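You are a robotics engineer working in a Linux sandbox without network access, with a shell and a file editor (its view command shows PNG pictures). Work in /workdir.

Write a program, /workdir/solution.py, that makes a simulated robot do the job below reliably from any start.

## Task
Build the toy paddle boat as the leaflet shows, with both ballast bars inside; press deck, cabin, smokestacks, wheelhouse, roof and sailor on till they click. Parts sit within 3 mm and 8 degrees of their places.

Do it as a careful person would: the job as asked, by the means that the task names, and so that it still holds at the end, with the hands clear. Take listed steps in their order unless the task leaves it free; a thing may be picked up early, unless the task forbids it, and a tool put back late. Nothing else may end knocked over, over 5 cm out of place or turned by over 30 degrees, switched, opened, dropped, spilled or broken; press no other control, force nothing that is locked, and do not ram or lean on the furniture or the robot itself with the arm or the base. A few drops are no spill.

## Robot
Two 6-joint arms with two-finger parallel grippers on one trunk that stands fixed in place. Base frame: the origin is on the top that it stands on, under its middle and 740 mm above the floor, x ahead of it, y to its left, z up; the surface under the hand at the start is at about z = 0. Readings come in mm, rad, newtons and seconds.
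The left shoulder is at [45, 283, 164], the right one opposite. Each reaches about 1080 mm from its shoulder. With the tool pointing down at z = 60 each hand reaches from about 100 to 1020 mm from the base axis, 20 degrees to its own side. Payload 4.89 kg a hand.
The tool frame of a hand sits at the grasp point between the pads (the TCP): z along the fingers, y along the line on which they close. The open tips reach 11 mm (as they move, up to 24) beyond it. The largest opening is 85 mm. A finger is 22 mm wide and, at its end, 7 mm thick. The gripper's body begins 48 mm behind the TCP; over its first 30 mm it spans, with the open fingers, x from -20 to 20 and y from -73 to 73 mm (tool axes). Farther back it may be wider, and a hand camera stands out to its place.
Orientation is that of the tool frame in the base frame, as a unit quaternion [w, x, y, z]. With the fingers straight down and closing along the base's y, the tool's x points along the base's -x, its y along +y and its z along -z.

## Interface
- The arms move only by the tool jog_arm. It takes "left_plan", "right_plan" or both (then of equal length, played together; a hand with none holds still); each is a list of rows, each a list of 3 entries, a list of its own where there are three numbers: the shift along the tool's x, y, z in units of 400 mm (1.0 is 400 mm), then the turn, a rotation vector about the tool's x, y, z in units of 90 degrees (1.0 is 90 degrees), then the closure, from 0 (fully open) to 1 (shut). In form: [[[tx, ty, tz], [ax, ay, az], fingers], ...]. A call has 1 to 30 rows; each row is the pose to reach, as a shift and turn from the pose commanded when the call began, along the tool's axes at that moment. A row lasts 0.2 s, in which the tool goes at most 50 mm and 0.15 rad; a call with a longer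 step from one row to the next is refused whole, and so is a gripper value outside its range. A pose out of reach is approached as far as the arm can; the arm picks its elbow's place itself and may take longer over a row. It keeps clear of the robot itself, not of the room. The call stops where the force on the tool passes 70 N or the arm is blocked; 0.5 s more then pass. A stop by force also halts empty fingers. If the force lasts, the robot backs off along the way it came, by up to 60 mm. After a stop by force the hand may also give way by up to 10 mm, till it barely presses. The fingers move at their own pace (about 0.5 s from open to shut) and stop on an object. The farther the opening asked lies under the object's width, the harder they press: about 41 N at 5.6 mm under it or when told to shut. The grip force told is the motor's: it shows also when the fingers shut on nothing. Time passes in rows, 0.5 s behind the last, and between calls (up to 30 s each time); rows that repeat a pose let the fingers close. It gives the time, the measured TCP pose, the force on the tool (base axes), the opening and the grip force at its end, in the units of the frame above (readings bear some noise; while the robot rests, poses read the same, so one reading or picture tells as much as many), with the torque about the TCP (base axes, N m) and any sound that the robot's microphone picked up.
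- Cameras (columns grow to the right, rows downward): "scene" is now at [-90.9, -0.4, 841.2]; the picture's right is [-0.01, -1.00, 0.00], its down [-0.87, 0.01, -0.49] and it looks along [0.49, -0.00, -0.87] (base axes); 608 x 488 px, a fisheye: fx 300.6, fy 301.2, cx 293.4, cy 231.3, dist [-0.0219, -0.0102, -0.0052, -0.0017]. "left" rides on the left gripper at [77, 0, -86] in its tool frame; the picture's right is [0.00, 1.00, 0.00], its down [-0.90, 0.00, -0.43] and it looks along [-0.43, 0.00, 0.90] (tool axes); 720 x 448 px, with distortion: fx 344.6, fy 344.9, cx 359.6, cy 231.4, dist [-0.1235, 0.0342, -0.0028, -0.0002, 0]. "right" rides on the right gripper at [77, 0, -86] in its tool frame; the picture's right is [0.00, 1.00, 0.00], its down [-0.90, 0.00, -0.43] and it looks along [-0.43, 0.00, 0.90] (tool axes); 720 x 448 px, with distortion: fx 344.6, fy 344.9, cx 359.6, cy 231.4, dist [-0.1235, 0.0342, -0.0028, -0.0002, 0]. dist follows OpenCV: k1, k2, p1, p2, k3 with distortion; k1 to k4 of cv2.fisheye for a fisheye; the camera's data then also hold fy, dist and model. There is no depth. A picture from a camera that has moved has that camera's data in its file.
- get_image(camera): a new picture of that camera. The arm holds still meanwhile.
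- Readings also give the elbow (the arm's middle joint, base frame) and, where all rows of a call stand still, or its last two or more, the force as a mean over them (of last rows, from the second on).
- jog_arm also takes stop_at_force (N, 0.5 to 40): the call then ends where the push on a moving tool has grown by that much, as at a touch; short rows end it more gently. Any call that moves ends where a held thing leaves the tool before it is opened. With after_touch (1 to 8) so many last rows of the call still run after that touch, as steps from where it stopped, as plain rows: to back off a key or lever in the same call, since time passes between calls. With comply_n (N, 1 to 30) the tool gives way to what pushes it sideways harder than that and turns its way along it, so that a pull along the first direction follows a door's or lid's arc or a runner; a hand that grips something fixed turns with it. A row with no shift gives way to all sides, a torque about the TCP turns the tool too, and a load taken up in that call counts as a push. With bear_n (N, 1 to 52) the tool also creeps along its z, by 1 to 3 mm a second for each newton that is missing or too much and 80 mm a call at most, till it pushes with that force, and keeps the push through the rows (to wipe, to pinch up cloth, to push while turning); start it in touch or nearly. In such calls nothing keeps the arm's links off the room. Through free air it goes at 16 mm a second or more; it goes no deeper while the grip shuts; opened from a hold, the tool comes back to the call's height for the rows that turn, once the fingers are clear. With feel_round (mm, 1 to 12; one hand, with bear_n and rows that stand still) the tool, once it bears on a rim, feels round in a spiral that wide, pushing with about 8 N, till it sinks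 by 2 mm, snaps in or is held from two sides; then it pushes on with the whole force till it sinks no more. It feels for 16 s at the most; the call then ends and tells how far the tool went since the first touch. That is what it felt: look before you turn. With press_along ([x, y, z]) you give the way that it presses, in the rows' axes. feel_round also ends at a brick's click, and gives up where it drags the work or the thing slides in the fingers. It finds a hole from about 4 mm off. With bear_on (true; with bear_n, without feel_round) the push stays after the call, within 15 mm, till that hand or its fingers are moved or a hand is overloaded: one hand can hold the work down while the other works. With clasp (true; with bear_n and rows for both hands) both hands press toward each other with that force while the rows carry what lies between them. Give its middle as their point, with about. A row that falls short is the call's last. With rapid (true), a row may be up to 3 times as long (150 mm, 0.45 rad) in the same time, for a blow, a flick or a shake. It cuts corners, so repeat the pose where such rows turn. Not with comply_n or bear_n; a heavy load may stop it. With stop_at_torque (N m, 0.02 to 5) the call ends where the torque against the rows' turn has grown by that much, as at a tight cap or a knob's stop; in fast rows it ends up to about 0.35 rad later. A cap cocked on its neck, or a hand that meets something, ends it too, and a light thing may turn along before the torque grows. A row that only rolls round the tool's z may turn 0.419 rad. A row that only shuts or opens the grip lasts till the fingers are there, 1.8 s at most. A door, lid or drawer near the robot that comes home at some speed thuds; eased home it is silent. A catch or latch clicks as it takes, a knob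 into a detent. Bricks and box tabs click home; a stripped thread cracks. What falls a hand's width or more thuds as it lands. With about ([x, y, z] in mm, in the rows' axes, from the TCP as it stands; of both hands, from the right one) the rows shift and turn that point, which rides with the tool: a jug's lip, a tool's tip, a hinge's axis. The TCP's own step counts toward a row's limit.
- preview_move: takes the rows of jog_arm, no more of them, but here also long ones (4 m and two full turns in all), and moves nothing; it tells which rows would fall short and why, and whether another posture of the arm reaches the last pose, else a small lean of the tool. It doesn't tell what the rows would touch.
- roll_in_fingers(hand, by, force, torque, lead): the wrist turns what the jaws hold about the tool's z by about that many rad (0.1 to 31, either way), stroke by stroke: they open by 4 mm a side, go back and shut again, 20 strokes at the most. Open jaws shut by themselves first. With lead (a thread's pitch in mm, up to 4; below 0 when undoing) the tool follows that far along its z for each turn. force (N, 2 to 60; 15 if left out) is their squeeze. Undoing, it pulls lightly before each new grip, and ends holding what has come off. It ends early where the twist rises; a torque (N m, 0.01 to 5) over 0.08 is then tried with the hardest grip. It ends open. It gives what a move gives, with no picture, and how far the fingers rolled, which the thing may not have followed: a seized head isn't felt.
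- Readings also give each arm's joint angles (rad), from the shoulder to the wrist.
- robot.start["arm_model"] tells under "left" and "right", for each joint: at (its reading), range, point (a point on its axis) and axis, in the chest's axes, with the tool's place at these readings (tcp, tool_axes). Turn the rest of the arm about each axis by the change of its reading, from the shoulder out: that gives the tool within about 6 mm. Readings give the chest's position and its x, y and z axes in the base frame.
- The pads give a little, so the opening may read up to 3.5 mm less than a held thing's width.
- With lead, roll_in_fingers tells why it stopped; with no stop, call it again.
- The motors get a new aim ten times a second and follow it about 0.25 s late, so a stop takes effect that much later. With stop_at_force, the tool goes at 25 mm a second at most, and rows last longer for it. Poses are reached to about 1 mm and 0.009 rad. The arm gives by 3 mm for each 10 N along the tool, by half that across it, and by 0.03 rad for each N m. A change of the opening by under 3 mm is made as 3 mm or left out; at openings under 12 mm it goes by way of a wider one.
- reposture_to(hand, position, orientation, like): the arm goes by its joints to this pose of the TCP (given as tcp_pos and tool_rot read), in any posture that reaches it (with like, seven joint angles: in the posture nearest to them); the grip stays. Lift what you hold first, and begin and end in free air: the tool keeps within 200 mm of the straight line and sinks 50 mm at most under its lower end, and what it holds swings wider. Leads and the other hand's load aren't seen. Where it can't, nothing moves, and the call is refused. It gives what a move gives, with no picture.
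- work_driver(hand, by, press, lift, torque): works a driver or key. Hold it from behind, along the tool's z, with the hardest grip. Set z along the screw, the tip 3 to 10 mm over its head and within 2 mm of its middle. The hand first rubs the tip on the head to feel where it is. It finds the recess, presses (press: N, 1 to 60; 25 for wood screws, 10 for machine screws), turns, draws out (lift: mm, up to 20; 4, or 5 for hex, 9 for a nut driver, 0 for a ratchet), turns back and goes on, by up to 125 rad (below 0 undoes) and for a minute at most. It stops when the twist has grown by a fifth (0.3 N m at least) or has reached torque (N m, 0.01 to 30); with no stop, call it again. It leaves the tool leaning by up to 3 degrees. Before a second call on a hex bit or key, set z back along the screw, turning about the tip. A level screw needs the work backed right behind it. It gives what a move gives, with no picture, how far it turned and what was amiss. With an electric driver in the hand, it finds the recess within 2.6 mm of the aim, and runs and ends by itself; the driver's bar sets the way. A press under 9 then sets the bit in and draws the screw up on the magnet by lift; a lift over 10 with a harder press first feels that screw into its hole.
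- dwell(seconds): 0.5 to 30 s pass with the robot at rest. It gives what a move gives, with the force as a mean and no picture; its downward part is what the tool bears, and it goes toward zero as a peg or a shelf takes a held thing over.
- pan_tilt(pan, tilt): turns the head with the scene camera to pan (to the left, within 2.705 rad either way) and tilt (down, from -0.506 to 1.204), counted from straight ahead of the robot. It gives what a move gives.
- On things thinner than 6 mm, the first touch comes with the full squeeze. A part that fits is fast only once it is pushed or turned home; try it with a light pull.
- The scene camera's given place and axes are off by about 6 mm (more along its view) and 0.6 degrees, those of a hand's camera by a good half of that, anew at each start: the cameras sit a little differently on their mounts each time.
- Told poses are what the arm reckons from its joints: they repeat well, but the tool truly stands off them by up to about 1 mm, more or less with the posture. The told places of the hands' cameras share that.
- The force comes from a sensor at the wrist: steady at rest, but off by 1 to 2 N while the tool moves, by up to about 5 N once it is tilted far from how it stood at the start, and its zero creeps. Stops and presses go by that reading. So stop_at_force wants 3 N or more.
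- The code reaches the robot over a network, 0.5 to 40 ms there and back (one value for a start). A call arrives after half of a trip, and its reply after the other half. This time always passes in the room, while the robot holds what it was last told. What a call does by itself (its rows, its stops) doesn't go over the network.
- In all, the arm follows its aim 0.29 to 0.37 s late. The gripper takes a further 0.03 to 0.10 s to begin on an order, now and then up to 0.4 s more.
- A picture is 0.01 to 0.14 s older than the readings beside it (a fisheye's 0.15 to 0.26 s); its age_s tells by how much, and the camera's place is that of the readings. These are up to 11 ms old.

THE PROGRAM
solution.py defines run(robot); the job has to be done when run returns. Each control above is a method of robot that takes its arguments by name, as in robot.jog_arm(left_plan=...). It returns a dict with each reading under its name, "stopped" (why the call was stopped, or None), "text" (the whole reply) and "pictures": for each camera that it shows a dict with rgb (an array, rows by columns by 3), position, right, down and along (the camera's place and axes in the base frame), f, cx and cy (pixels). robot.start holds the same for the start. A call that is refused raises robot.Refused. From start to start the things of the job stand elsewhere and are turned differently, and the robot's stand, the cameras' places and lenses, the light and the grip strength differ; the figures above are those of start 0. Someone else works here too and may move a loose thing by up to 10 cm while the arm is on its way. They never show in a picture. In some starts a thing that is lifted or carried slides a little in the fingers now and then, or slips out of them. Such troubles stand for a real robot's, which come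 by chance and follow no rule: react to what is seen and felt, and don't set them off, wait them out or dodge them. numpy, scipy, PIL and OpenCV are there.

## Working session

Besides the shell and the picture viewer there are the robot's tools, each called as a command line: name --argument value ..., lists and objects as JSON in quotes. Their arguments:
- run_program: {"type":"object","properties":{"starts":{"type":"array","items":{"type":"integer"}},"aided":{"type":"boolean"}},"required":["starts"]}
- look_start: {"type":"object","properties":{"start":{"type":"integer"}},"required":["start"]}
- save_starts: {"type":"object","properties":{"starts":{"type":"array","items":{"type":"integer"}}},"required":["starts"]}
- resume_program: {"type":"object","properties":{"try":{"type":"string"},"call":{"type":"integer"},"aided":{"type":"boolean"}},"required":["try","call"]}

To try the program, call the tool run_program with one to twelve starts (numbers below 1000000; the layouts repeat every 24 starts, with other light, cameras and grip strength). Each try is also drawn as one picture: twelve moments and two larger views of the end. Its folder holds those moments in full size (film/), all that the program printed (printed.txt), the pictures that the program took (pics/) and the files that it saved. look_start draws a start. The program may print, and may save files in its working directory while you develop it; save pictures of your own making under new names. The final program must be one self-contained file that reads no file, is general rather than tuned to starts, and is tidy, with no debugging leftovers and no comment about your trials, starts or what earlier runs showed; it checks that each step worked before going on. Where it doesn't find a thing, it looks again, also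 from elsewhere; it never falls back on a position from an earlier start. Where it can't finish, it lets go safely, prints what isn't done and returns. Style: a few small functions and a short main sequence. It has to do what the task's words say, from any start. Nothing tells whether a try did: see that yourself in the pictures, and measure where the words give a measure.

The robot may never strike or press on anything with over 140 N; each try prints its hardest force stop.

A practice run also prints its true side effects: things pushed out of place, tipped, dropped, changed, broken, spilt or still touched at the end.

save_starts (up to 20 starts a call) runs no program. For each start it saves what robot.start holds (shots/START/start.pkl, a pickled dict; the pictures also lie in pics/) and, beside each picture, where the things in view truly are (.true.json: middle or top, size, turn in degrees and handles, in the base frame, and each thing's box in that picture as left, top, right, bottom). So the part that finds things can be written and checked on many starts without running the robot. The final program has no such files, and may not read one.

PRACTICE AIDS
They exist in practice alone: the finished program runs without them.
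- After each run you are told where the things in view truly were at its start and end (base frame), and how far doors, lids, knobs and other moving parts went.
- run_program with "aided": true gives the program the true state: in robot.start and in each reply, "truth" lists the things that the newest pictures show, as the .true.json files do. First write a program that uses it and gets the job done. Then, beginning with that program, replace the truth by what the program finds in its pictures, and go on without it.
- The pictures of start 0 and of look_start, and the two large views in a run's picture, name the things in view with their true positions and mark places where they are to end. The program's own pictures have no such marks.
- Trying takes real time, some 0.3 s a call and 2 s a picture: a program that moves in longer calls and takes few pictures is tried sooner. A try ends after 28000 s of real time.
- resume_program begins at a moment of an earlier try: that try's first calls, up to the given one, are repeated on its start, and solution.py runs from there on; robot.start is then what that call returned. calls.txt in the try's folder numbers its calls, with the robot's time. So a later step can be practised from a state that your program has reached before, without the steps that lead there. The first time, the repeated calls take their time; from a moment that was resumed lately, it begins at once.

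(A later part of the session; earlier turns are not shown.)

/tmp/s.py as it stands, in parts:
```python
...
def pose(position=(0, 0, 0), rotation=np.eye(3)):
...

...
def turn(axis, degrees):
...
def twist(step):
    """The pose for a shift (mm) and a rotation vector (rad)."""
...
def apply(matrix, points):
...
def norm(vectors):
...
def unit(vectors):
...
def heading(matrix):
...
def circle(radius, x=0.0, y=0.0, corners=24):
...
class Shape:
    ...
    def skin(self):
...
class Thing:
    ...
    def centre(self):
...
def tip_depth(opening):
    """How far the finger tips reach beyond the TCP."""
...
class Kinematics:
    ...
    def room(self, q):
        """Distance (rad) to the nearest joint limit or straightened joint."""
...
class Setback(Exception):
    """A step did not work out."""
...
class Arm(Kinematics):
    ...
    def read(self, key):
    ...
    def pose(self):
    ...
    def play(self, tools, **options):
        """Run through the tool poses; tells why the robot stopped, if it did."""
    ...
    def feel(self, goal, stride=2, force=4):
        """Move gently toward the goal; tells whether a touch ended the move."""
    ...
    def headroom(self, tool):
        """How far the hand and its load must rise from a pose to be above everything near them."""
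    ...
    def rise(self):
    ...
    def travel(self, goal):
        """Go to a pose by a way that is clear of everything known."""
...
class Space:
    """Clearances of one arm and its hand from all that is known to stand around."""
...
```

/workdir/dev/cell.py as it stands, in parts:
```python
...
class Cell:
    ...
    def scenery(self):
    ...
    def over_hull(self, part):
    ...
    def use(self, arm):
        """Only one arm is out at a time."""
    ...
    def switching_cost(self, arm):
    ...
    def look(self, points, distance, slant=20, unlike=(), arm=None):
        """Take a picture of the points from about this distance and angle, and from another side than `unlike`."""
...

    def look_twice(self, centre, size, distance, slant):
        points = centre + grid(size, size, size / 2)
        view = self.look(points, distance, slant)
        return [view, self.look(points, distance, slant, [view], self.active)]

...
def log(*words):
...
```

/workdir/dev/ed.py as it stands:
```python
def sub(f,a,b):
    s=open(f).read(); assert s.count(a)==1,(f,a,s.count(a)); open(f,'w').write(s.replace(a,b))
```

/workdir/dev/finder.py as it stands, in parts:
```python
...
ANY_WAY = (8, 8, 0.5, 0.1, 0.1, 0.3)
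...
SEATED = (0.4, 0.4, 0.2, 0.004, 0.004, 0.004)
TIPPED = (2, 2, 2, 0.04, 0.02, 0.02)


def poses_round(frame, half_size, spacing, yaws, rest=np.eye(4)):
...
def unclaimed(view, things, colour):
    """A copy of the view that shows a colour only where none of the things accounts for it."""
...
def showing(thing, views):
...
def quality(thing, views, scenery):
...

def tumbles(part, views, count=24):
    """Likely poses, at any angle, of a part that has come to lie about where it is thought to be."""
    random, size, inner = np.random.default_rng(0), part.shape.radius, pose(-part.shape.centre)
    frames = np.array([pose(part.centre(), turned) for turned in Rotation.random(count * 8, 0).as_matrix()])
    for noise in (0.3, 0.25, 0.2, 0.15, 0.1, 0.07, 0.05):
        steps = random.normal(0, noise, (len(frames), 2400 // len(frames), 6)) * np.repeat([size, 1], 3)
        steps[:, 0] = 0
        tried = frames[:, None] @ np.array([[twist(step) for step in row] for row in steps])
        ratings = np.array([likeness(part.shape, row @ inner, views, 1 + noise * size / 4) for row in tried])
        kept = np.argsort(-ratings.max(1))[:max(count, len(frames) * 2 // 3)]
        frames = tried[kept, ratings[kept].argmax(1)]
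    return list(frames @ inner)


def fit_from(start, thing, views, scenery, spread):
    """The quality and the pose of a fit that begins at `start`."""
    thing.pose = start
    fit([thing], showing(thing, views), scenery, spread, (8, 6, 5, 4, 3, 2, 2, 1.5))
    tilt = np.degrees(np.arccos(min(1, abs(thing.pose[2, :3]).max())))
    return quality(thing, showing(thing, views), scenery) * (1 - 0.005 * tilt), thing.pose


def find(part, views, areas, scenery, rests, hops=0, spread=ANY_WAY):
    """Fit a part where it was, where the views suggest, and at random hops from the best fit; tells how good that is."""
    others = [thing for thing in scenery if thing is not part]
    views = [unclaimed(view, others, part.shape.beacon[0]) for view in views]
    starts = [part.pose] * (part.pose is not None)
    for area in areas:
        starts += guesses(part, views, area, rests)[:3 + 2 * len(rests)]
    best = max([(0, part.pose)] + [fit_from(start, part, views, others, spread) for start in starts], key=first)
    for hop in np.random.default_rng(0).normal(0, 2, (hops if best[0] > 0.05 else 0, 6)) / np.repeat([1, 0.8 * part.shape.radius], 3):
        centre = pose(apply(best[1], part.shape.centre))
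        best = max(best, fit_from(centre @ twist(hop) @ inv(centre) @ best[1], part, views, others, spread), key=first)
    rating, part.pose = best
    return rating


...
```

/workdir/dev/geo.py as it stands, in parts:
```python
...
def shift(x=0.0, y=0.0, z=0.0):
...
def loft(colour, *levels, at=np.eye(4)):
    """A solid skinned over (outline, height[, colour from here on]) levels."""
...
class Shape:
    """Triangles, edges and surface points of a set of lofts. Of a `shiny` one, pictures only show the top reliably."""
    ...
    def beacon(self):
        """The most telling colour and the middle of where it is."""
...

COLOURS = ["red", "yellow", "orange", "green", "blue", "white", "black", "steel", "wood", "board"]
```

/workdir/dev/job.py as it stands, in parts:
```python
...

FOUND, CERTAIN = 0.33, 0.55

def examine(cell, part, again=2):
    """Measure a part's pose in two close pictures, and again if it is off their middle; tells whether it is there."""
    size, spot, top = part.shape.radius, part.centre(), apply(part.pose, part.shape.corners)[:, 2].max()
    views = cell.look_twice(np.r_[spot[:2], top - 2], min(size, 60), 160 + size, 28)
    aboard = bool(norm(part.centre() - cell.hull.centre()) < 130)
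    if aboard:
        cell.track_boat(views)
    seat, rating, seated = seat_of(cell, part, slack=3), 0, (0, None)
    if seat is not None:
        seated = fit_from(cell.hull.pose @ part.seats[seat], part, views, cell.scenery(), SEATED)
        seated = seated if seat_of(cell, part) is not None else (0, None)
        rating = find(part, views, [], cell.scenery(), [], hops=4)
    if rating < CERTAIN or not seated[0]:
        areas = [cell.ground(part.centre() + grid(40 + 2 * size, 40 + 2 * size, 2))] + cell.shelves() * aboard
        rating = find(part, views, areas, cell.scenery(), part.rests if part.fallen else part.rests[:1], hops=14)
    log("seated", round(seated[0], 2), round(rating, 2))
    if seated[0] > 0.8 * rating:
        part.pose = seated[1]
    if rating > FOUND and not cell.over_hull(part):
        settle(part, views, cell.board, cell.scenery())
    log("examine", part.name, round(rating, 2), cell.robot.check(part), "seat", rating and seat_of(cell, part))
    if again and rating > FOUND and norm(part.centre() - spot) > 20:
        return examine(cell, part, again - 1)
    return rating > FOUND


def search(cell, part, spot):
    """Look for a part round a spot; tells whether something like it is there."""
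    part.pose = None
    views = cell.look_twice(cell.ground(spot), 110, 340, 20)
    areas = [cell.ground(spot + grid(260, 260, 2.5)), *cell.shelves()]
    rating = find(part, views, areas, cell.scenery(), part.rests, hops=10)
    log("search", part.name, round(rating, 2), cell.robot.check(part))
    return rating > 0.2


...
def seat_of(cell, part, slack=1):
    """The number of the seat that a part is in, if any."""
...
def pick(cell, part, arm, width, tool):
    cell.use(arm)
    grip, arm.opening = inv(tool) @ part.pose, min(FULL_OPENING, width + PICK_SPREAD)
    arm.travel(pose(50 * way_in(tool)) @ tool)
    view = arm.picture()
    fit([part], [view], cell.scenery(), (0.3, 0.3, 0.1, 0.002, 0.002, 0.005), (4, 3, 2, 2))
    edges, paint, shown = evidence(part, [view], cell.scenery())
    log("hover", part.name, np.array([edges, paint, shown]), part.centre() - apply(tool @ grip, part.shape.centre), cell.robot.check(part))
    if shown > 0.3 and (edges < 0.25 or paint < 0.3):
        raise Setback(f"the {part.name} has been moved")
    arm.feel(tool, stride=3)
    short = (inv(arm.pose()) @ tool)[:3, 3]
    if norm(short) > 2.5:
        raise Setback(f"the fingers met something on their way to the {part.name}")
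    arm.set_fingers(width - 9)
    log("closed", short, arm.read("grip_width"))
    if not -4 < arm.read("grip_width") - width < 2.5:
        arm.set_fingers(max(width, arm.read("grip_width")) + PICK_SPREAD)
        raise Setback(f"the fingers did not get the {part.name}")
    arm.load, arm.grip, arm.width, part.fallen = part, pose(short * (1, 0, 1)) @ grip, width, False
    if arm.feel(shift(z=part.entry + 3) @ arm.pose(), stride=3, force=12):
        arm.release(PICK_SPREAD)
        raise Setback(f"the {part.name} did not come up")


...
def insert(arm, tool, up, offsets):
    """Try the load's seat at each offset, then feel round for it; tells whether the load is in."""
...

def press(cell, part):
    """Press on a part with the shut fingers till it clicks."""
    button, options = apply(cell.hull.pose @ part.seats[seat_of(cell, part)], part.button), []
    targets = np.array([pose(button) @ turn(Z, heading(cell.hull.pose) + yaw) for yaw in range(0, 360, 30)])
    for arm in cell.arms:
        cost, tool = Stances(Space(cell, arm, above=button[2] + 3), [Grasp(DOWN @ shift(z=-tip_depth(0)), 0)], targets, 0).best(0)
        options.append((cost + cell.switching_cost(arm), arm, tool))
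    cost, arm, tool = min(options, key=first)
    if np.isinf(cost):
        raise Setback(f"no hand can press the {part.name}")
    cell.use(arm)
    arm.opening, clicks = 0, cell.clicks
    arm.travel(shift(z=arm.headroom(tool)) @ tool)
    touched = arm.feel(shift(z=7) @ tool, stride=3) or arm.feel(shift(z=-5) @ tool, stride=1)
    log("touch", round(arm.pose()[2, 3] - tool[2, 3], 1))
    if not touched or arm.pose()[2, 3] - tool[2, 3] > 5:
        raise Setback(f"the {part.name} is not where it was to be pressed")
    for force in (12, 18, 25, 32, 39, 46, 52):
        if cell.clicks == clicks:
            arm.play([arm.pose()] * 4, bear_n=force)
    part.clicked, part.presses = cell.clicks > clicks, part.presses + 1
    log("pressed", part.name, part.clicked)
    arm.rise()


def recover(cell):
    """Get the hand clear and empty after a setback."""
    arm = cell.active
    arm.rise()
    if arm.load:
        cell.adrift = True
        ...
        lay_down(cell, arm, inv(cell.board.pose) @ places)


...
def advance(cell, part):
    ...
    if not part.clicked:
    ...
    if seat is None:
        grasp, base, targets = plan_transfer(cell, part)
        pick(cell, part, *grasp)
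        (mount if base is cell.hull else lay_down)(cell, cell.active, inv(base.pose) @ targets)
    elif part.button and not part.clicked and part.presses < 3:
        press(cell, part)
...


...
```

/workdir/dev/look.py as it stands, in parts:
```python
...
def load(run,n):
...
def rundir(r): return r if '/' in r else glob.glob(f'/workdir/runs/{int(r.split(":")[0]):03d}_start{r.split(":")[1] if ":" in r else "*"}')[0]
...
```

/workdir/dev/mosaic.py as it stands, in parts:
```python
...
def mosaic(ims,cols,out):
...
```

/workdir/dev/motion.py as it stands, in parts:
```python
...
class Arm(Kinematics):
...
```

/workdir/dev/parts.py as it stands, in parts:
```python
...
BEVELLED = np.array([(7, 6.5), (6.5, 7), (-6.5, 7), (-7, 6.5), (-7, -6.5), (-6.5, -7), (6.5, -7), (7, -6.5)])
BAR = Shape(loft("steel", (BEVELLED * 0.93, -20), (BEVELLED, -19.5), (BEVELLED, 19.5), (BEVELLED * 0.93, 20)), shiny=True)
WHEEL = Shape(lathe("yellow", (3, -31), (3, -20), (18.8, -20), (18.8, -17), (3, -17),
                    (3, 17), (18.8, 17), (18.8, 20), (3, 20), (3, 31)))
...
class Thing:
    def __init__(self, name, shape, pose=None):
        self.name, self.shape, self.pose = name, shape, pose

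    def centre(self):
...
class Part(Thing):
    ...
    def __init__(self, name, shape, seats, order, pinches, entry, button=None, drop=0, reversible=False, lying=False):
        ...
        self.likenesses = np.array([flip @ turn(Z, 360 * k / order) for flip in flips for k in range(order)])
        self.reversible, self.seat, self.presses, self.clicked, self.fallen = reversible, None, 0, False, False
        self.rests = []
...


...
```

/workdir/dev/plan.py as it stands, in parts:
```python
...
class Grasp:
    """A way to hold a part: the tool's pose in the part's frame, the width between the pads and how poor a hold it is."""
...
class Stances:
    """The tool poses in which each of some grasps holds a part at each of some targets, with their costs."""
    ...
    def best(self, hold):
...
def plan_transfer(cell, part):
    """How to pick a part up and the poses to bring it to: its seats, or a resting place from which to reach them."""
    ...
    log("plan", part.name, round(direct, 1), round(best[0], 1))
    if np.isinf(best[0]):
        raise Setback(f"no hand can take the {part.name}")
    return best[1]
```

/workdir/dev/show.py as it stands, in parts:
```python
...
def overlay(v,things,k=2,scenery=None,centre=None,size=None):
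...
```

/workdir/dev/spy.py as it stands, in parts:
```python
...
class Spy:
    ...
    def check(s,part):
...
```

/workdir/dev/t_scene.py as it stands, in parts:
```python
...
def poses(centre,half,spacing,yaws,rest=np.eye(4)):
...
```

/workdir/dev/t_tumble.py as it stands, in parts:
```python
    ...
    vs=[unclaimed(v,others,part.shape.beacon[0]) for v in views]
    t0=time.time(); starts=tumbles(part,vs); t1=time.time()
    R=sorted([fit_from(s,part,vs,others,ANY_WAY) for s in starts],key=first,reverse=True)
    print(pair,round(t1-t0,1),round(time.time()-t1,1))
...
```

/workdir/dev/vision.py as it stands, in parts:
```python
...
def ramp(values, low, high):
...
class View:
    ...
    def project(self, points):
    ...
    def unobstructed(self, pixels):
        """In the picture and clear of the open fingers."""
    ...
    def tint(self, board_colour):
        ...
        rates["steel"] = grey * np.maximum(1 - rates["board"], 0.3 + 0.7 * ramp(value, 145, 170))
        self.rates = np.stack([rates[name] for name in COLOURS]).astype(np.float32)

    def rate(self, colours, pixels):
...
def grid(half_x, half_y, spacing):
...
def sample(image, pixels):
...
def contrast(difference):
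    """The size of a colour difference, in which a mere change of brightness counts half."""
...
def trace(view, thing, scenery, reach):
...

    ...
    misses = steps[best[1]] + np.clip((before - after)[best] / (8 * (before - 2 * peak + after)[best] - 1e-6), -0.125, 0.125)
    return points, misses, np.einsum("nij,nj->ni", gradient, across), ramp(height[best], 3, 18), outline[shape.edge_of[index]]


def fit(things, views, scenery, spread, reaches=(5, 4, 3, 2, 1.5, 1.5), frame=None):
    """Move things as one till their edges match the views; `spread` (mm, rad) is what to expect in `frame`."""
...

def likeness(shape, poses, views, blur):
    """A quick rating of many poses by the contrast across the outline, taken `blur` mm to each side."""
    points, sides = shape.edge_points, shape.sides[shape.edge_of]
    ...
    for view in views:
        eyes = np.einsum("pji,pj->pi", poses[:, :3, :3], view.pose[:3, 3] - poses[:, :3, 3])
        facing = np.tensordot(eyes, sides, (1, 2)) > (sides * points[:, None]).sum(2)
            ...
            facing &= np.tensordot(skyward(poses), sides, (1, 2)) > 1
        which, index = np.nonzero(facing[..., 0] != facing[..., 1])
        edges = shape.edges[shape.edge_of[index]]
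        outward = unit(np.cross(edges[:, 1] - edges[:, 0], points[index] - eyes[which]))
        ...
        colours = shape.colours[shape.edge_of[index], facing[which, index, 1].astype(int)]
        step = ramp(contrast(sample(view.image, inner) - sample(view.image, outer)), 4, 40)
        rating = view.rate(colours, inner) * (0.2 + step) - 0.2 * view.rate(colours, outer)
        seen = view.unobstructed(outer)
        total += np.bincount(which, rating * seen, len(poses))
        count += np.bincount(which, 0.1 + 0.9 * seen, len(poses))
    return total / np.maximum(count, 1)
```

View /workdir/v/a.png

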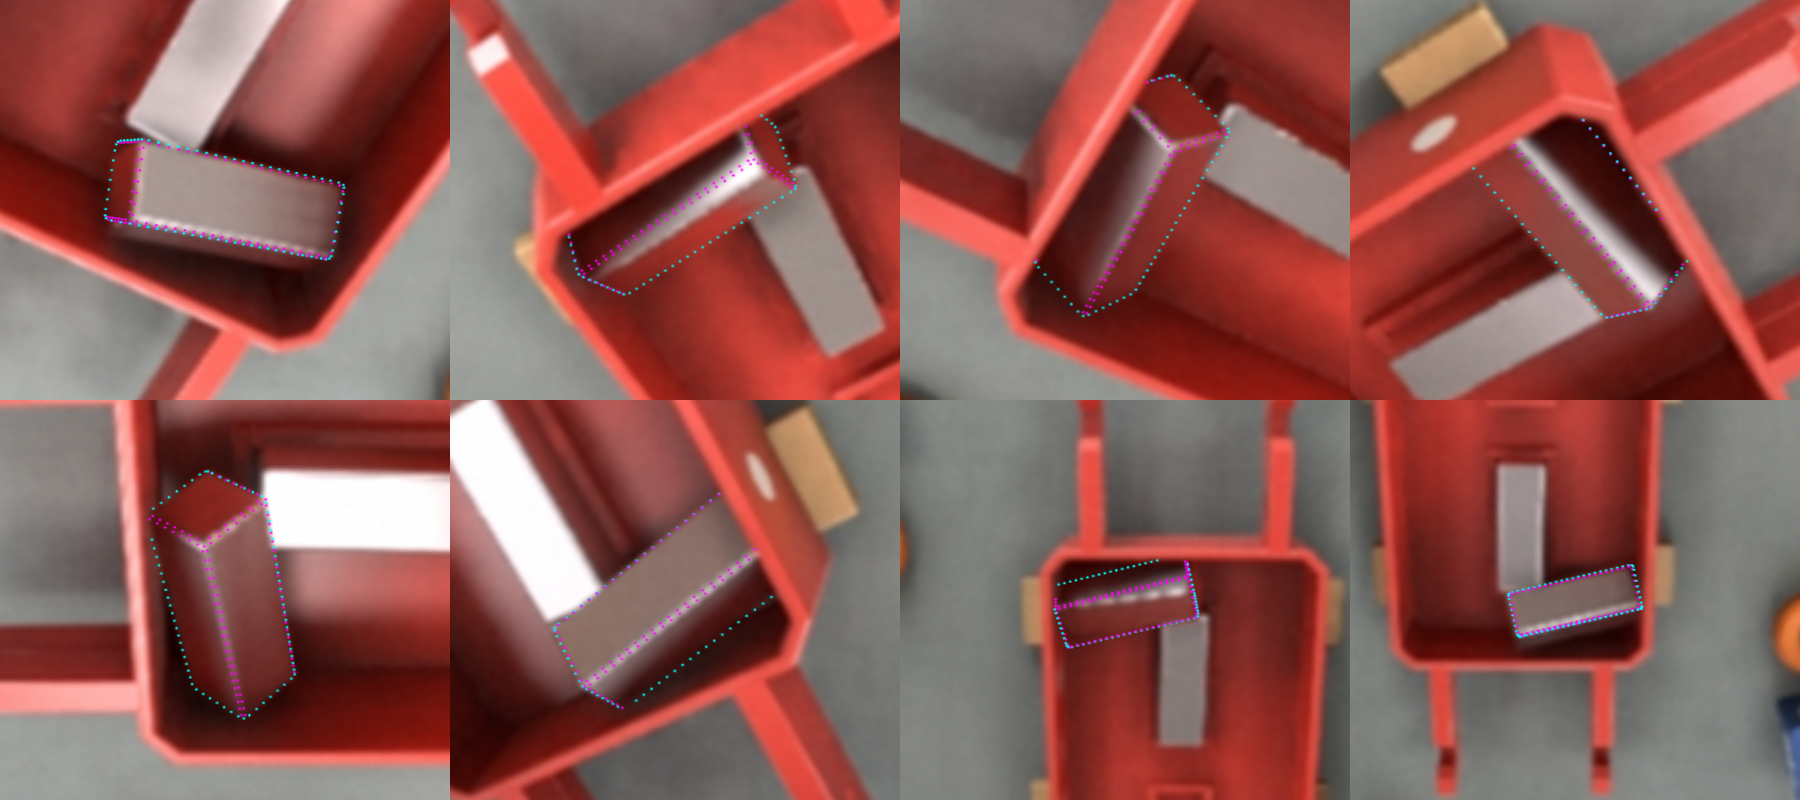

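```bash
cd /workdir/runs && for d in 01[89]_* 02[12]_*; do n=$(grep -c "SETBACK.*slipped" $d/log.txt); [ $n -gt 0 ] && { echo "$d picks=$(grep -c '^closed' $d/log.txt) slips=$n"; grep -B1 "SETBACK.*slipped" $d/log.txt | cut -c1-150; }; done; cat ../dev/sum
```

```text
018_start14 picks=3 slips=1
    #145 [344s] jog_arm r17  t=317 [583.6  22.4 106.9] F=[0.2 0.  0. ] w=32.0 g=0.1 stopped in row 13 (right hand): the held thing left the tool; the 
SETBACK the paddle wheel slipped out of the fingers
018_start20 picks=13 slips=1
    #167 [396s] jog_arm r14  t=358 [ 233.1 -134.7  119.5] F=[-1.2 -1.2 -0.6] w=29.5 g=0.1 stopped in row 8 (right hand): the held thing left the tool;
SETBACK the paddle wheel slipped out of the fingers
019_start20 picks=15 slips=3
    #66 [158s] jog_arm r2  t=169 [ 248.3 -102.1   85.2] F=[-0.4 -0.3 -0.9] w=4.7 g=0.1 stopped in row 2 (right hand): the held thing left the tool; th
SETBACK the ballast bar slipped out of the fingers
--
    #483 [1101s] jog_arm r13  t=987 [420.4 197.5  96.9] F=[-1.4 -0.2 -1.3] w=31.3 g=0.0 stopped in row 13 (right hand): the held thing left the tool; 
SETBACK the roof slipped out of the fingers
--
    #640 [1555s] jog_arm r7  t=1335 [ 284.8 -148.8  179.8] F=[-0.8 -1.  -1. ] w=29.2 g=0.1 heard: thud | stopped in row 7 (right hand): the held thing
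SETBACK the roof slipped out of the fingers
022_start38 picks=3 slips=2
    #73 [186s] jog_arm r19  t=191 [ 657.2 -226.4   91.3] F=[-0.3 -0.5 -0.1] w=5.2 g=0.0 stopped in row 5 (right hand): the held thing left the tool; t
SETBACK the ballast bar slipped out of the fingers
--
    #126 [294s] jog_arm r9  t=296 [ 570.3 -111.2  106. ] F=[ 0.  -0.1  0.4] w=4.4 g=0.1 stopped in row 7 (right hand): the held thing left the tool; t
SETBACK the ballast bar slipped out of the fingers
#!/bin/bash
# sum RUN : one line per start
for d in /workdir/runs/$(printf %03d $1)_start*; do s=${d##*start}; echo -n "$s: "; /workdir/dev/lg $1:$s | grep -E "down |^#[0-9]+ felt|SETBACK|pressed.*False|find boat|leant" | sed -E 's/#[0-9]+ //; s/P[0-9]+ //g; s/down \[ ?[-0-9.]+ +[-0-9.]+ +(-?[0-9]+\.?[0-9]?)[0-9]* *\]/\1/; s/felt \[.*\] /FELT:/; s/find boat 0.([0-9]{2}).*/findboat\1/; s/SETBACK (the )?(.*)/<\2>/' | tr '\n' ' ' | cut -c1-700; echo; done
```

```bash
cd /workdir/dev && python - <<'E'
import re
s=open('finder.py').read()
a=s.index('def tumbles('); b=s.index('def fit_from(')
s=s[:a]+'''def room_for(part, poses, scenery):
    """1 for each pose near the present one in which a part is clear of the scenery, less the more of that is inside it."""
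    points = np.vstack([apply(thing.pose, thing.shape.cloud) for thing in scenery])
    points = points[norm(points - part.centre()) < 1.5 * part.shape.radius]
    points, (skin, normals, _) = points[::len(points) // 250 + 1], part.shape.skin
    local = (points - poses[:, None, :3, 3]) @ poses[:, :3, :3]
    nearest = cKDTree(skin).query(local)[1]
    inside = ramp(((skin[nearest] - local) * normals[nearest]).sum(2), 1, 3).sum(1)
    sunk = -(poses[:, 2, :3] @ part.shape.corners.T + poses[:, 2, 3:]).min(1)
    return 1 / (1 + inside / 8 + 3 * ramp(sunk, 1, 10))


def tumbles(part, views, scenery, count=40):
    """Likely poses, at any angle, of a part that has come to lie about where it is thought to be."""
    random, size, inner = np.random.default_rng(0), part.shape.radius, pose(-part.shape.centre)
    frames = np.array([pose(part.centre(), turned) for turned in Rotation.random(count * 8, 0).as_matrix()])
    for noise in (0.3, 0.25, 0.2, 0.15, 0.1, 0.07, 0.05):
        steps = random.normal(0, noise, (len(frames), 3200 // len(frames), 6)) * np.repeat([size, 1], 3)
        steps[:, 0] = 0
        tried = frames[:, None] @ np.array([[twist(step) for step in row] for row in steps])
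        ratings = np.array([likeness(part.shape, row @ inner, views, 1 + noise * size / 4) for row in tried])
        ratings *= room_for(part, tried.reshape(-1, 4, 4) @ inner, scenery).reshape(ratings.shape)
        kept = np.argsort(-ratings.max(1))[:max(count, len(frames) * 2 // 3)]
        frames = tried[kept, ratings[kept].argmax(1)]
    return list(frames @ inner)


'''+s[b:]
open('finder.py','w').write(s)
s=open('t_tumble.py').read()
s=s.replace('tumbles(part,vs)','tumbles(part,vs,others)').replace("R=sorted([fit_from(s,part,vs,others,ANY_WAY) for s in starts],key=first,reverse=True)","R=[fit_from(s,part,vs,others,ANY_WAY) for s in starts]; R=sorted([(quality(part,vs,others)*room_for(part,P[None],others)[0],P) for r,P in R for part.pose in [P]],key=first,reverse=True)").replace('R[:4]','R[:3]')
open('t_tumble.py','w').write(s)
E
OMP_NUM_THREADS=1 python t_tumble.py 22:38 1 32,33 36,37 40,41 30,31,32,33 34,35,36,37| grep -v steel
```

```text
32,33 4.6 2.6
   0.41 [ 580.04 -142.43   23.8 ] [ 0.65 -0.76  0.06] [0.5  0.63 0.98]
   0.39 [ 579.4  -140.02   24.9 ] [-0.92 -0.4   0.02] [0.5  0.6  0.99]
   0.37 [ 579.43 -140.1    25.39] [-0.9  -0.44  0.01] [0.5  0.6  0.99]
36,37 5.6 1.8
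   0.4 [ 575.43 -148.42   29.11] [ 0.89 -0.21  0.4 ] [0.51 0.63 0.76]
   0.4 [ 571.29 -147.65   23.1 ] [0.19 0.9  0.4 ] [0.55 0.64 0.79]
   0.37 [ 579.63 -148.74   32.27] [-0.32  0.22  0.92] [0.53 0.58 1.  ]
40,41 4.7 2.3
   0.42 [ 575.25 -137.34   30.34] [-0.49 -0.12 -0.86] [0.49 0.66 1.  ]
   0.37 [ 578.32 -136.36   33.15] [-0.13  0.25 -0.96] [0.41 0.69 1.  ]
   0.36 [ 574.79 -137.07   32.8 ] [-0.12  0.58 -0.8 ] [0.42 0.66 1.  ]
30,31,32,33 6.6 3.8
   0.35 [ 577.21 -138.54   28.51] [-0.36  0.69 -0.62] [0.43 0.6  1.  ]
   0.33 [ 578.29 -138.27   28.32] [-0.79 -0.36 -0.5 ] [0.42 0.58 0.99]
   0.33 [ 578.61 -139.14   26.09] [-0.79  0.36  0.5 ] [0.44 0.6  0.98]
34,35,36,37 7.1 4.6
   0.38 [ 582.42 -145.26   23.36] [ 0.27  0.86 -0.44] [0.48 0.69 0.9 ]
   0.38 [ 582.51 -145.39   23.81] [-0.85 -0.26  0.45] [0.49 0.69 0.9 ]
   0.38 [ 582.8  -145.59   24.47] [-0.85 -0.27  0.46] [0.48 0.68 0.89]
```

```bash
cd /workdir/dev && cat > t_tumble3.py <<'E'
import finder
from look import *
def edginess(shape, poses, views, blur):
    points, sides = shape.edge_points[::2], shape.sides[shape.edge_of[::2]]
    edges = shape.edges[shape.edge_of[::2]]; creased=shape.creased[shape.edge_of[::2]]
    total, count = np.zeros(len(poses)), np.zeros(len(poses))
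    for view in views:
        eyes = np.einsum("pji,pj->pi", poses[:, :3, :3], view.pose[:3, 3] - poses[:, :3, 3])
        facing = np.tensordot(eyes, sides, (1, 2)) > (sides * points[:, None]).sum(2)
        which, index = np.nonzero(facing.any(2))
        w=np.where(facing[which,index].all(1),0.5,1)
        outward = blur*unit(np.cross(edges[index, 1] - edges[index, 0], points[index] - eyes[which]))
        inner, outer = (view.project(np.einsum("nij,nj->ni", poses[which, :3, :3], points[index] + way) + poses[which, :3, 3]) for way in (-outward, outward))
        step = ramp(contrast(sample(view.image, inner) - sample(view.image, outer)), LO, HI)
        seen = view.unobstructed(outer)
        total += np.bincount(which, step * seen*w, len(poses))
        count += np.bincount(which, (0.1 + 0.9 * seen)*w, len(poses))
    return total / np.maximum(count, 1)
LO,HI=4,25
finder.likeness=lambda s,p,v,b: edginess(s,p,v,b-0.6)
exec(open('t_tumble.py').read())
E
OMP_NUM_THREADS=1 python t_tumble3.py 22:38 1 32,33 36,37 40,41 30,31,32,33 34,35,36,37| grep -v steel
```

```text
32,33 4.8 1.9
   0.47 [ 576.19 -142.27   26.33] [-0.65  0.73 -0.24] [0.64 0.54 1.  ]
   0.47 [ 576.23 -142.3    26.16] [0.64 0.73 0.24] [0.63 0.55 1.  ]
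   0.47 [ 576.22 -142.27   26.24] [-0.73  0.64  0.24] [0.63 0.55 1.  ]
36,37 4.3 1.8
   0.39 [ 579.66 -147.95   29.52] [-0.22  0.8   0.56] [0.58 0.61 0.84]
   0.36 [ 576.81 -142.31   26.37] [ 0.71 -0.67  0.23] [0.54 0.46 0.93]
   0.36 [ 576.67 -142.22   26.04] [ 0.71 -0.67  0.24] [0.54 0.47 0.93]
40,41 6.3 2.9
   0.49 [ 576.44 -142.44   25.77] [ 0.75 -0.62  0.22] [0.61 0.6  1.  ]
   0.48 [ 576.44 -142.42   25.96] [-0.62 -0.75  0.23] [0.59 0.61 1.  ]
   0.48 [ 576.45 -142.43   25.82] [ 0.75  0.62 -0.23] [0.6 0.6 1. ]
30,31,32,33 10.7 6.0
   0.45 [ 576.4  -142.22   26.1 ] [ 0.73 -0.65  0.22] [0.56 0.6  1.  ]
   0.44 [ 576.41 -142.23   26.06] [-0.65  0.73 -0.22] [0.56 0.59 1.  ]
   0.44 [ 576.41 -142.24   26.05] [-0.65 -0.73  0.22] [0.56 0.58 1.  ]
34,35,36,37 10.9 6.2
   0.4 [ 576.55 -142.31   26.25] [ 0.71  0.67 -0.23] [0.56 0.52 1.  ]
   0.4 [ 576.6  -142.28   26.14] [ 0.71 -0.67  0.22] [0.56 0.52 1.  ]
   0.4 [ 576.63 -142.29   26.16] [ 0.67 -0.71 -0.22] [0.56 0.52 1.  ]
```

```bash
cd /workdir/dev && python - <<'E'
from ed import sub
sub('geo.py','"steel", "wood", "board"]','"steel", "mirror", "wood", "board"]')
sub('vision.py','''        self.rates = np.stack(''','''        rates["mirror"] = 0.6 + 0.4 * rates["steel"]
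        self.rates = np.stack(''')
sub('vision.py','''def likeness(shape, poses, views, blur):
    """A quick rating of many poses by the contrast across the outline, taken `blur` mm to each side."""''','''def likeness(shape, poses, views, blur, creases=False):
    """A quick rating of many poses by the contrast across the outline and perhaps the creases, `blur` mm to each side."""''')
sub('vision.py','''        which, index = np.nonzero(facing[..., 0] != facing[..., 1])
''','''        outline = facing[..., 0] != facing[..., 1]
        which, index = np.nonzero(outline | (facing[..., 0] & shape.creased[shape.edge_of] & creases))
''')
sub('vision.py','''        step = ramp(contrast(sample(view.image, inner) - sample(view.image, outer)), 4, 40)
        rating = view.rate(colours, inner) * (0.2 + step) - 0.2 * view.rate(colours, outer)
        seen = view.unobstructed(outer)
        total += np.bincount(which, rating * seen, len(poses))
        count += np.bincount(which, 0.1 + 0.9 * seen, len(poses))''','''        step = ramp(contrast(sample(view.image, inner) - sample(view.image, outer)), 4, 25 if creases else 40)
        rating = view.rate(colours, inner) * (0.2 + step) - 0.2 * view.rate(colours, outer)
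        seen, weights = view.unobstructed(outer), np.where(outline[which, index], 1, 0.5)
        total += np.bincount(which, weights * rating * seen, len(poses))
        count += np.bincount(which, weights * (0.1 + 0.9 * seen), len(poses))''')
sub('parts.py','''BAR = Shape(loft("steel", (BEVELLED * 0.93, -20), (BEVELLED, -19.5), (BEVELLED, 19.5), (BEVELLED * 0.93, 20)), shiny=True)
''','''BAR_LEVELS = (BEVELLED * 0.93, -20), (BEVELLED, -19.5), (BEVELLED, 19.5), (BEVELLED * 0.93, 20)
BAR, TILTED_BAR = Shape(loft("steel", *BAR_LEVELS), shiny=True), Shape(loft("mirror", *BAR_LEVELS))
''')
sub('parts.py','''        self.name, self.shape, self.pose = name, shape, pose
''','''        self.name, self.shape, self.pose, self.fallen = name, shape, pose, False
''')
sub('parts.py','self.presses, self.clicked, self.fallen = reversible, None, 0, False, False','self.presses, self.clicked = reversible, None, 0, False')
s=open('finder.py').read()
a=s.index('def room_for('); b=s.index('def find(')
s=s[:a]+'''def room_for(part, poses, scenery):
    """1 for each pose near the present one in which a part is clear of the scenery, less the more of that is inside it."""
    points = np.vstack([apply(thing.pose, thing.shape.cloud) for thing in scenery])
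    points = points[norm(points - part.centre()) < 1.5 * part.shape.radius]
    points, (skin, normals, _) = points[::len(points) // 250 + 1], part.shape.skin
    local = (points - poses[:, None, :3, 3]) @ poses[:, :3, :3]
    nearest = cKDTree(skin).query(local)[1]
    inside = ramp(((skin[nearest] - local) * normals[nearest]).sum(2), 1, 3).sum(1)
    sunk = -(poses[:, 2, :3] @ part.shape.corners.T + poses[:, 2, 3:]).min(1)
    return 1 / (1 + inside / 8 + 3 * ramp(sunk, 1, 10))


def fit_from(start, thing, views, scenery, spread):
    """The quality and the pose of a fit that begins at `start`."""
    thing.pose = start
    fit([thing], showing(thing, views), scenery, spread, (8, 6, 5, 4, 3, 2, 2, 1.5))
    tilt = np.degrees(np.arccos(min(1, abs(thing.pose[2, :3]).max())))
    likely = room_for(thing, thing.pose[None], scenery)[0] if thing.fallen and spread is ANY_WAY else 1 - 0.005 * tilt
    return quality(thing, showing(thing, views), scenery) * likely, thing.pose


def tumble(part, views, scenery, count=40):
    """The quality and the pose of the best fit, at any angle, of a part that lies about where it is thought to be."""
    probe, others = copy.copy(part), [thing for thing in scenery if thing is not part]
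    probe.shape = TILTED_BAR if part.shape is BAR else part.shape
    views = [unclaimed(view, others, probe.shape.beacon[0]) for view in views]
    random, size, inner = np.random.default_rng(0), part.shape.radius, pose(-part.shape.centre)
    frames = np.array([pose(part.centre(), turned) for turned in Rotation.random(count * 8, 0).as_matrix()])
    for noise in (0.3, 0.25, 0.2, 0.15, 0.1, 0.07, 0.05):
        steps = random.normal(0, noise, (len(frames), 3200 // len(frames), 6)) * np.repeat([min(size, 30), 1], 3)
        steps[:, 0] = 0
        tried = frames[:, None] @ np.array([[twist(step) for step in row] for row in steps])
        ratings = np.array([likeness(probe.shape, row @ inner, views, 0.4 + noise * size / 4, creases=True) for row in tried])
        ratings *= room_for(probe, tried.reshape(-1, 4, 4) @ inner, others).reshape(ratings.shape)
        kept = np.argsort(-ratings.max(1))[:max(count, len(frames) * 2 // 3)]
        frames = tried[kept, ratings[kept].argmax(1)]
    return max((fit_from(frame @ inner, probe, views, others, ANY_WAY) for frame in frames), key=first)


'''+s[b:]
open('finder.py','w').write(s)
E
cat > t_tumble.py <<'E'
from look import *
import time
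np.set_printoptions(precision=2,suppress=True,linewidth=200)
run=rundir(sys.argv[1]); idx=int(sys.argv[2]); ims=[]
for pair in sys.argv[3:]:
    ns=[int(x) for x in pair.split(',')]
    L=[load(run,n) for n in ns]; views=[v for v,_ in L]; things=L[-1][1]; part=things[3+idx]; part.fallen=True
    T=[t for t in views[0].p['truth'] if part.name.split()[-1] in t['name']]
    if part.pose is None: part.pose=pose(T[-1]['centre'])@shift(3,-3,-8)@pose(-part.shape.centre)
    sc=[t for t in things if t.pose is not None]
    t0=time.time(); r,part.pose=tumble(part,views,sc)
    print(pair,round(time.time()-t0,1),round(r,2),part.centre(),part.pose[2,:3],[t['centre'] for t in T])
    for v in views[:2]: ims.append(overlay(v,[part],3 if part.shape.radius<35 else 2 if part.shape.radius<60 else 1,sc,part.centre(),(450,400)))
mosaic(ims,4,'/workdir/v/a.png')
E
rm t_tumble2.py t_tumble3.py; OMP_NUM_THREADS=1 python t_tumble.py 22:38 1 32,33 36,37 40,41 30,31,32,33 34,35,36,37 36,37,40,41
```

```text
32,33 11.4 0.5 [ 576.22 -142.28   26.24] [ 0.72 -0.65  0.24] [[560.0, -116.0, 20.0], [576.0, -142.0, 26.0]]
36,37 11.7 0.45 [ 570.46 -147.38   21.34] [-0.18  0.91 -0.38] [[560.0, -116.0, 20.0], [576.0, -142.0, 26.0]]
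40,41 10.5 0.52 [ 576.44 -142.43   25.82] [-0.75  0.62  0.23] [[560.0, -116.0, 20.0], [576.0, -142.0, 26.0]]
30,31,32,33 19.0 0.47 [ 576.43 -142.21   26.1 ] [-0.65  0.73 -0.22] [[560.0, -116.0, 20.0], [576.0, -142.0, 26.0]]
34,35,36,37 16.8 0.43 [ 576.62 -142.28   26.19] [-0.67 -0.71  0.22] [[560.0, -116.0, 20.0], [576.0, -142.0, 26.0]]
36,37,40,41 16.5 0.47 [ 576.55 -142.38   25.97] [ 0.72 -0.65  0.24] [[560.0, -116.0, 20.0], [576.0, -142.0, 26.0]]
```

```bash
cd /workdir/dev && python - <<'E'
from ed import sub
sub('finder.py','TIPPED = (2, 2, 2, 0.04, 0.02, 0.02)\n','TIPPED = (2, 2, 2, 0.04, 0.02, 0.02)\nTUMBLED = (3, 3, 3, 0.1, 0.1, 0.1)\n')
sub('finder.py','if thing.fallen and spread is ANY_WAY else','if thing.fallen and spread is not SEATED else')
sub('finder.py','''    return max((fit_from(frame @ inner, probe, views, others, ANY_WAY) for frame in frames), key=first)''',
'''    fits = [fit_from(frame @ inner, probe, views, others, TUMBLED) for frame in frames]
    return max(fit_from(part.pose, part, views, others, TUMBLED), *fits, key=first)''')
sub('cell.py','''    def look_twice(self, centre, size, distance, slant):
        points = centre + grid(size, size, size / 2)
        view = self.look(points, distance, slant)
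        return [view, self.look(points, distance, slant, [view], self.active)]''','''    def look_twice(self, centre, size, distance, slant, unlike=()):
        points = centre + grid(size, size, size / 2)
        view = self.look(points, distance, slant, unlike)
        return [view, self.look(points, distance, slant, [view, *unlike], self.active)]''')
sub('job.py','''    log("seated", round''','''    if part.fallen and rating > HINTED and seated[0] < CERTAIN and (rating < CERTAIN or cell.over_hull(part)):
        views += cell.look_twice(part.centre(), min(size, 60), 160 + size, 28, unlike=views)
        log("before tumble", round(rating, 2), cell.robot.check(part))
        rating, part.pose = tumble(part, views, cell.scenery())
    log("seated", round''')
sub('job.py','FOUND, CERTAIN = 0.33, 0.55','HINTED, FOUND, CERTAIN = 0.12, 0.33, 0.55')
sub('job.py','    return rating > 0.2\n','    return rating > HINTED\n')
sub('job.py','if shown > 0.3 and (edges < 0.25 or paint < 0.3):','if shown > 0.3 and (edges < 0.25 or paint < 0.3 and not part.fallen):')
s=open('job.py').read()
a=s.index('def press('); b=s.index('    for force in (12')
s=s[:a]+'''def touch(cell, part, spots):
    """Set the shut fingers on a part at the best of some spots on its top; gives the arm."""
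    targets = np.array([pose(spot) @ turn(Z, heading(cell.hull.pose) + yaw) for spot in spots for yaw in range(0, 360, 30)])
    options = []
    for arm in cell.arms:
        space = Space(cell, arm, above=max(spot[2] for spot in spots) + 3)
        cost, tool = Stances(space, [Grasp(DOWN @ shift(z=-tip_depth(0)), 0)], targets, 0).best(0)
        options.append((cost + cell.switching_cost(arm), arm, tool))
    cost, arm, tool = min(options, key=first)
    if np.isinf(cost):
        raise Setback(f"no hand can get at the {part.name}")
    cell.use(arm)
    arm.opening = 0
    arm.travel(shift(z=arm.headroom(tool)) @ tool)
    touched = arm.feel(shift(z=7) @ tool, stride=3) or arm.feel(shift(z=-5) @ tool, stride=1)
    log("touch", round(arm.pose()[2, 3] - tool[2, 3], 1))
    if not touched or arm.pose()[2, 3] - tool[2, 3] > 5:
        raise Setback(f"the top of the {part.name} is not where it was seen")
    return arm


def shove(cell, part):
    """Drag a part that no hand can take toward open room."""
    points = apply(part.pose, part.shape.cloud)
    others = Space(cell, cell.active, without=[part], above=points[:, 2].min() + 4).points
    ways = np.c_[circle(SHOVE, corners=16), np.zeros(16)]
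    gaps = cKDTree(others).query(points + ways[:, None], distance_upper_bound=25)[0]
    way = ways[np.argmax(np.sqrt(np.minimum(gaps, 25)).mean(1) + cell.random.normal(0, 0.1, len(ways)))]
    tops = points[points[:, 2] > points[:, 2].max() - 4]
    part.fallen = True
    arm = touch(cell, part, tops[np.argsort(norm(tops - part.centre()))[:30:3]])
    arm.feel(pose(way - 3 * Z) @ arm.pose(), stride=3, force=12)
    log("shoved", part.name, way)
    arm.rise()


def press(cell, part):
    """Press on a part with the shut fingers till it clicks."""
    clicks = cell.clicks
    arm = touch(cell, part, [apply(cell.hull.pose @ part.seats[seat_of(cell, part)], part.button)])
'''+s[b:]
open('job.py','w').write(s)
sub('job.py','''        grasp, base, targets = plan_transfer(cell, part)
        pick(cell, part, *grasp)
        (mount if base is cell.hull else lay_down)(cell, cell.active, inv(base.pose) @ targets)
''','''        transfer(cell, part)
''')
sub('job.py','''def recover(cell):''','''def transfer(cell, part):
    """Bring a part to its seat, or nearer to that."""
    grasp, base, targets = plan_transfer(cell, part)
    if grasp:
        pick(cell, part, *grasp)
        (mount if base is cell.hull else lay_down)(cell, cell.active, inv(base.pose) @ targets)
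    elif cell.restlessness:
        shove(cell, part)
    else:
        raise Setback(f"no hand can take the {part.name}")


def recover(cell):''')
sub('job.py','HINTED, FOUND, CERTAIN = 0.12, 0.33, 0.55','HINTED, FOUND, CERTAIN = 0.12, 0.33, 0.55\nSHOVE = 22')
sub('plan.py','''    if np.isinf(best[0]):
        raise Setback(f"no hand can take the {part.name}")
    return best[1]''','''    return best[1] if np.isfinite(best[0]) else (None, None, None)''')
E
cat > devdrop.py <<'E'
import os,sys
os.environ['OMP_NUM_THREADS']=os.environ['OPENBLAS_NUM_THREADS']='1'
sys.path.insert(0,'/workdir/dev')
import job,numpy as np
from spy import Spy
np.set_printoptions(precision=2, suppress=True, linewidth=200)
P=0.45
def run(robot):
    spy=Spy(robot); init=job.Cell.__init__
    def hook(self,r): init(self,r); spy.cell=self
    job.Cell.__init__=hook
    rng=np.random.default_rng(int(abs(robot.start['left_tcp_pos'][0]*1000+robot.start['pictures']['scene']['rgb'].sum()))); dropped=set(); state={'left':None}
    hover,reach=job.hover,job.Arm.reach
    def myhover(cell,arm,base,targets,watching):
        if id(arm.load) not in dropped:
            dropped.add(id(arm.load))
            if rng.random()<P: state['left']=rng.uniform(0,130); state['goal']=(base.pose@targets[0])[:2,3]
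        try: return hover(cell,arm,base,targets,watching)
        finally: state['left']=None
    def myreach(arm,tools):
        if arm.load and state['left'] is not None:
            d=np.linalg.norm(np.array(tools)[:,:2,3]-state['goal'],axis=1); k=np.flatnonzero(d<state['left']+12)
            if len(k):
                state['left']=None; k=k[0]
                if k: reach(arm,tools[:k])
                o=arm.opening; arm.opening=min(85,arm.width+5); job.log('DROP',arm.load.name,arm.load.centre())
                arm.play([tools[k]]*3); arm.opening=o; arm.play([tools[k]]*3); return reach(arm,tools[k:])
        return reach(arm,tools)
    job.hover,job.Arm.reach=myhover,myreach
    persist=job.persist
    job.persist=lambda cell,step,tries: persist(cell,step,min(tries,10))
    job.run(spy)
E
cp devdrop.py ../solution.py; cat lg; sed -i 's/grep -E "down |/grep -E "DROP|shoved|tumble|down |/; s/s\/SETBACK (the )?/s\/DROP ([a-z ]+) \\[.*\/DROP:\\1\/; s\/before tumble.*\/tumble\/; s\/SETBACK (the )?/; s/cut -c1-700/cut -c1-1100/' sum; cat sum; OMP_NUM_THREADS=1 python t_tumble.py 22:38 1 30,31,32,33; python -c "import job"
```

```text
#!/bin/bash
# lg RUN[:START] : condensed log
d=$(ls -d /workdir/runs/$(printf %03d ${1%%:*})_start$( [[ $1 == *:* ]] && echo ${1##*:} || echo '*') | head -1)
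awk '/^    #/{ if ($3=="picture") {p=p" P"$4; next}; if ($0 ~ /heard|leant|blocked|reach|left the|passed its limit|slip/) {s=$0; sub(/stops so far[^|]*/,"",s); sub(/; the commanded pose.*/,"",s); gsub(/  +/," ",s); print substr(s,1,200)}; c=$1; next} {gsub(/  +/," "); print c p, $0; p=""}' $d/log.txt
#!/bin/bash
# sum RUN : one line per start
for d in /workdir/runs/$(printf %03d $1)_start*; do s=${d##*start}; echo -n "$s: "; /workdir/dev/lg $1:$s | grep -E "DROP|shoved|tumble|down |^#[0-9]+ felt|SETBACK|pressed.*False|find boat|leant" | sed -E 's/#[0-9]+ //; s/P[0-9]+ //g; s/down \[ ?[-0-9.]+ +[-0-9.]+ +(-?[0-9]+\.?[0-9]?)[0-9]* *\]/\1/; s/felt \[.*\] /FELT:/; s/find boat 0.([0-9]{2}).*/findboat\1/; s/DROP ([a-z ]+) \[.*/DROP:\1/; s/before tumble.*/tumble/; s/SETBACK (the )?(.*)/<\2>/' | tr '\n' ' ' | cut -c1-1100; echo; done
30,31,32,33 16.5 0.47 [ 576.43 -142.21   26.08] [-0.65  0.73 -0.22] [[560.0, -116.0, 20.0], [576.0, -142.0, 26.0]]
```

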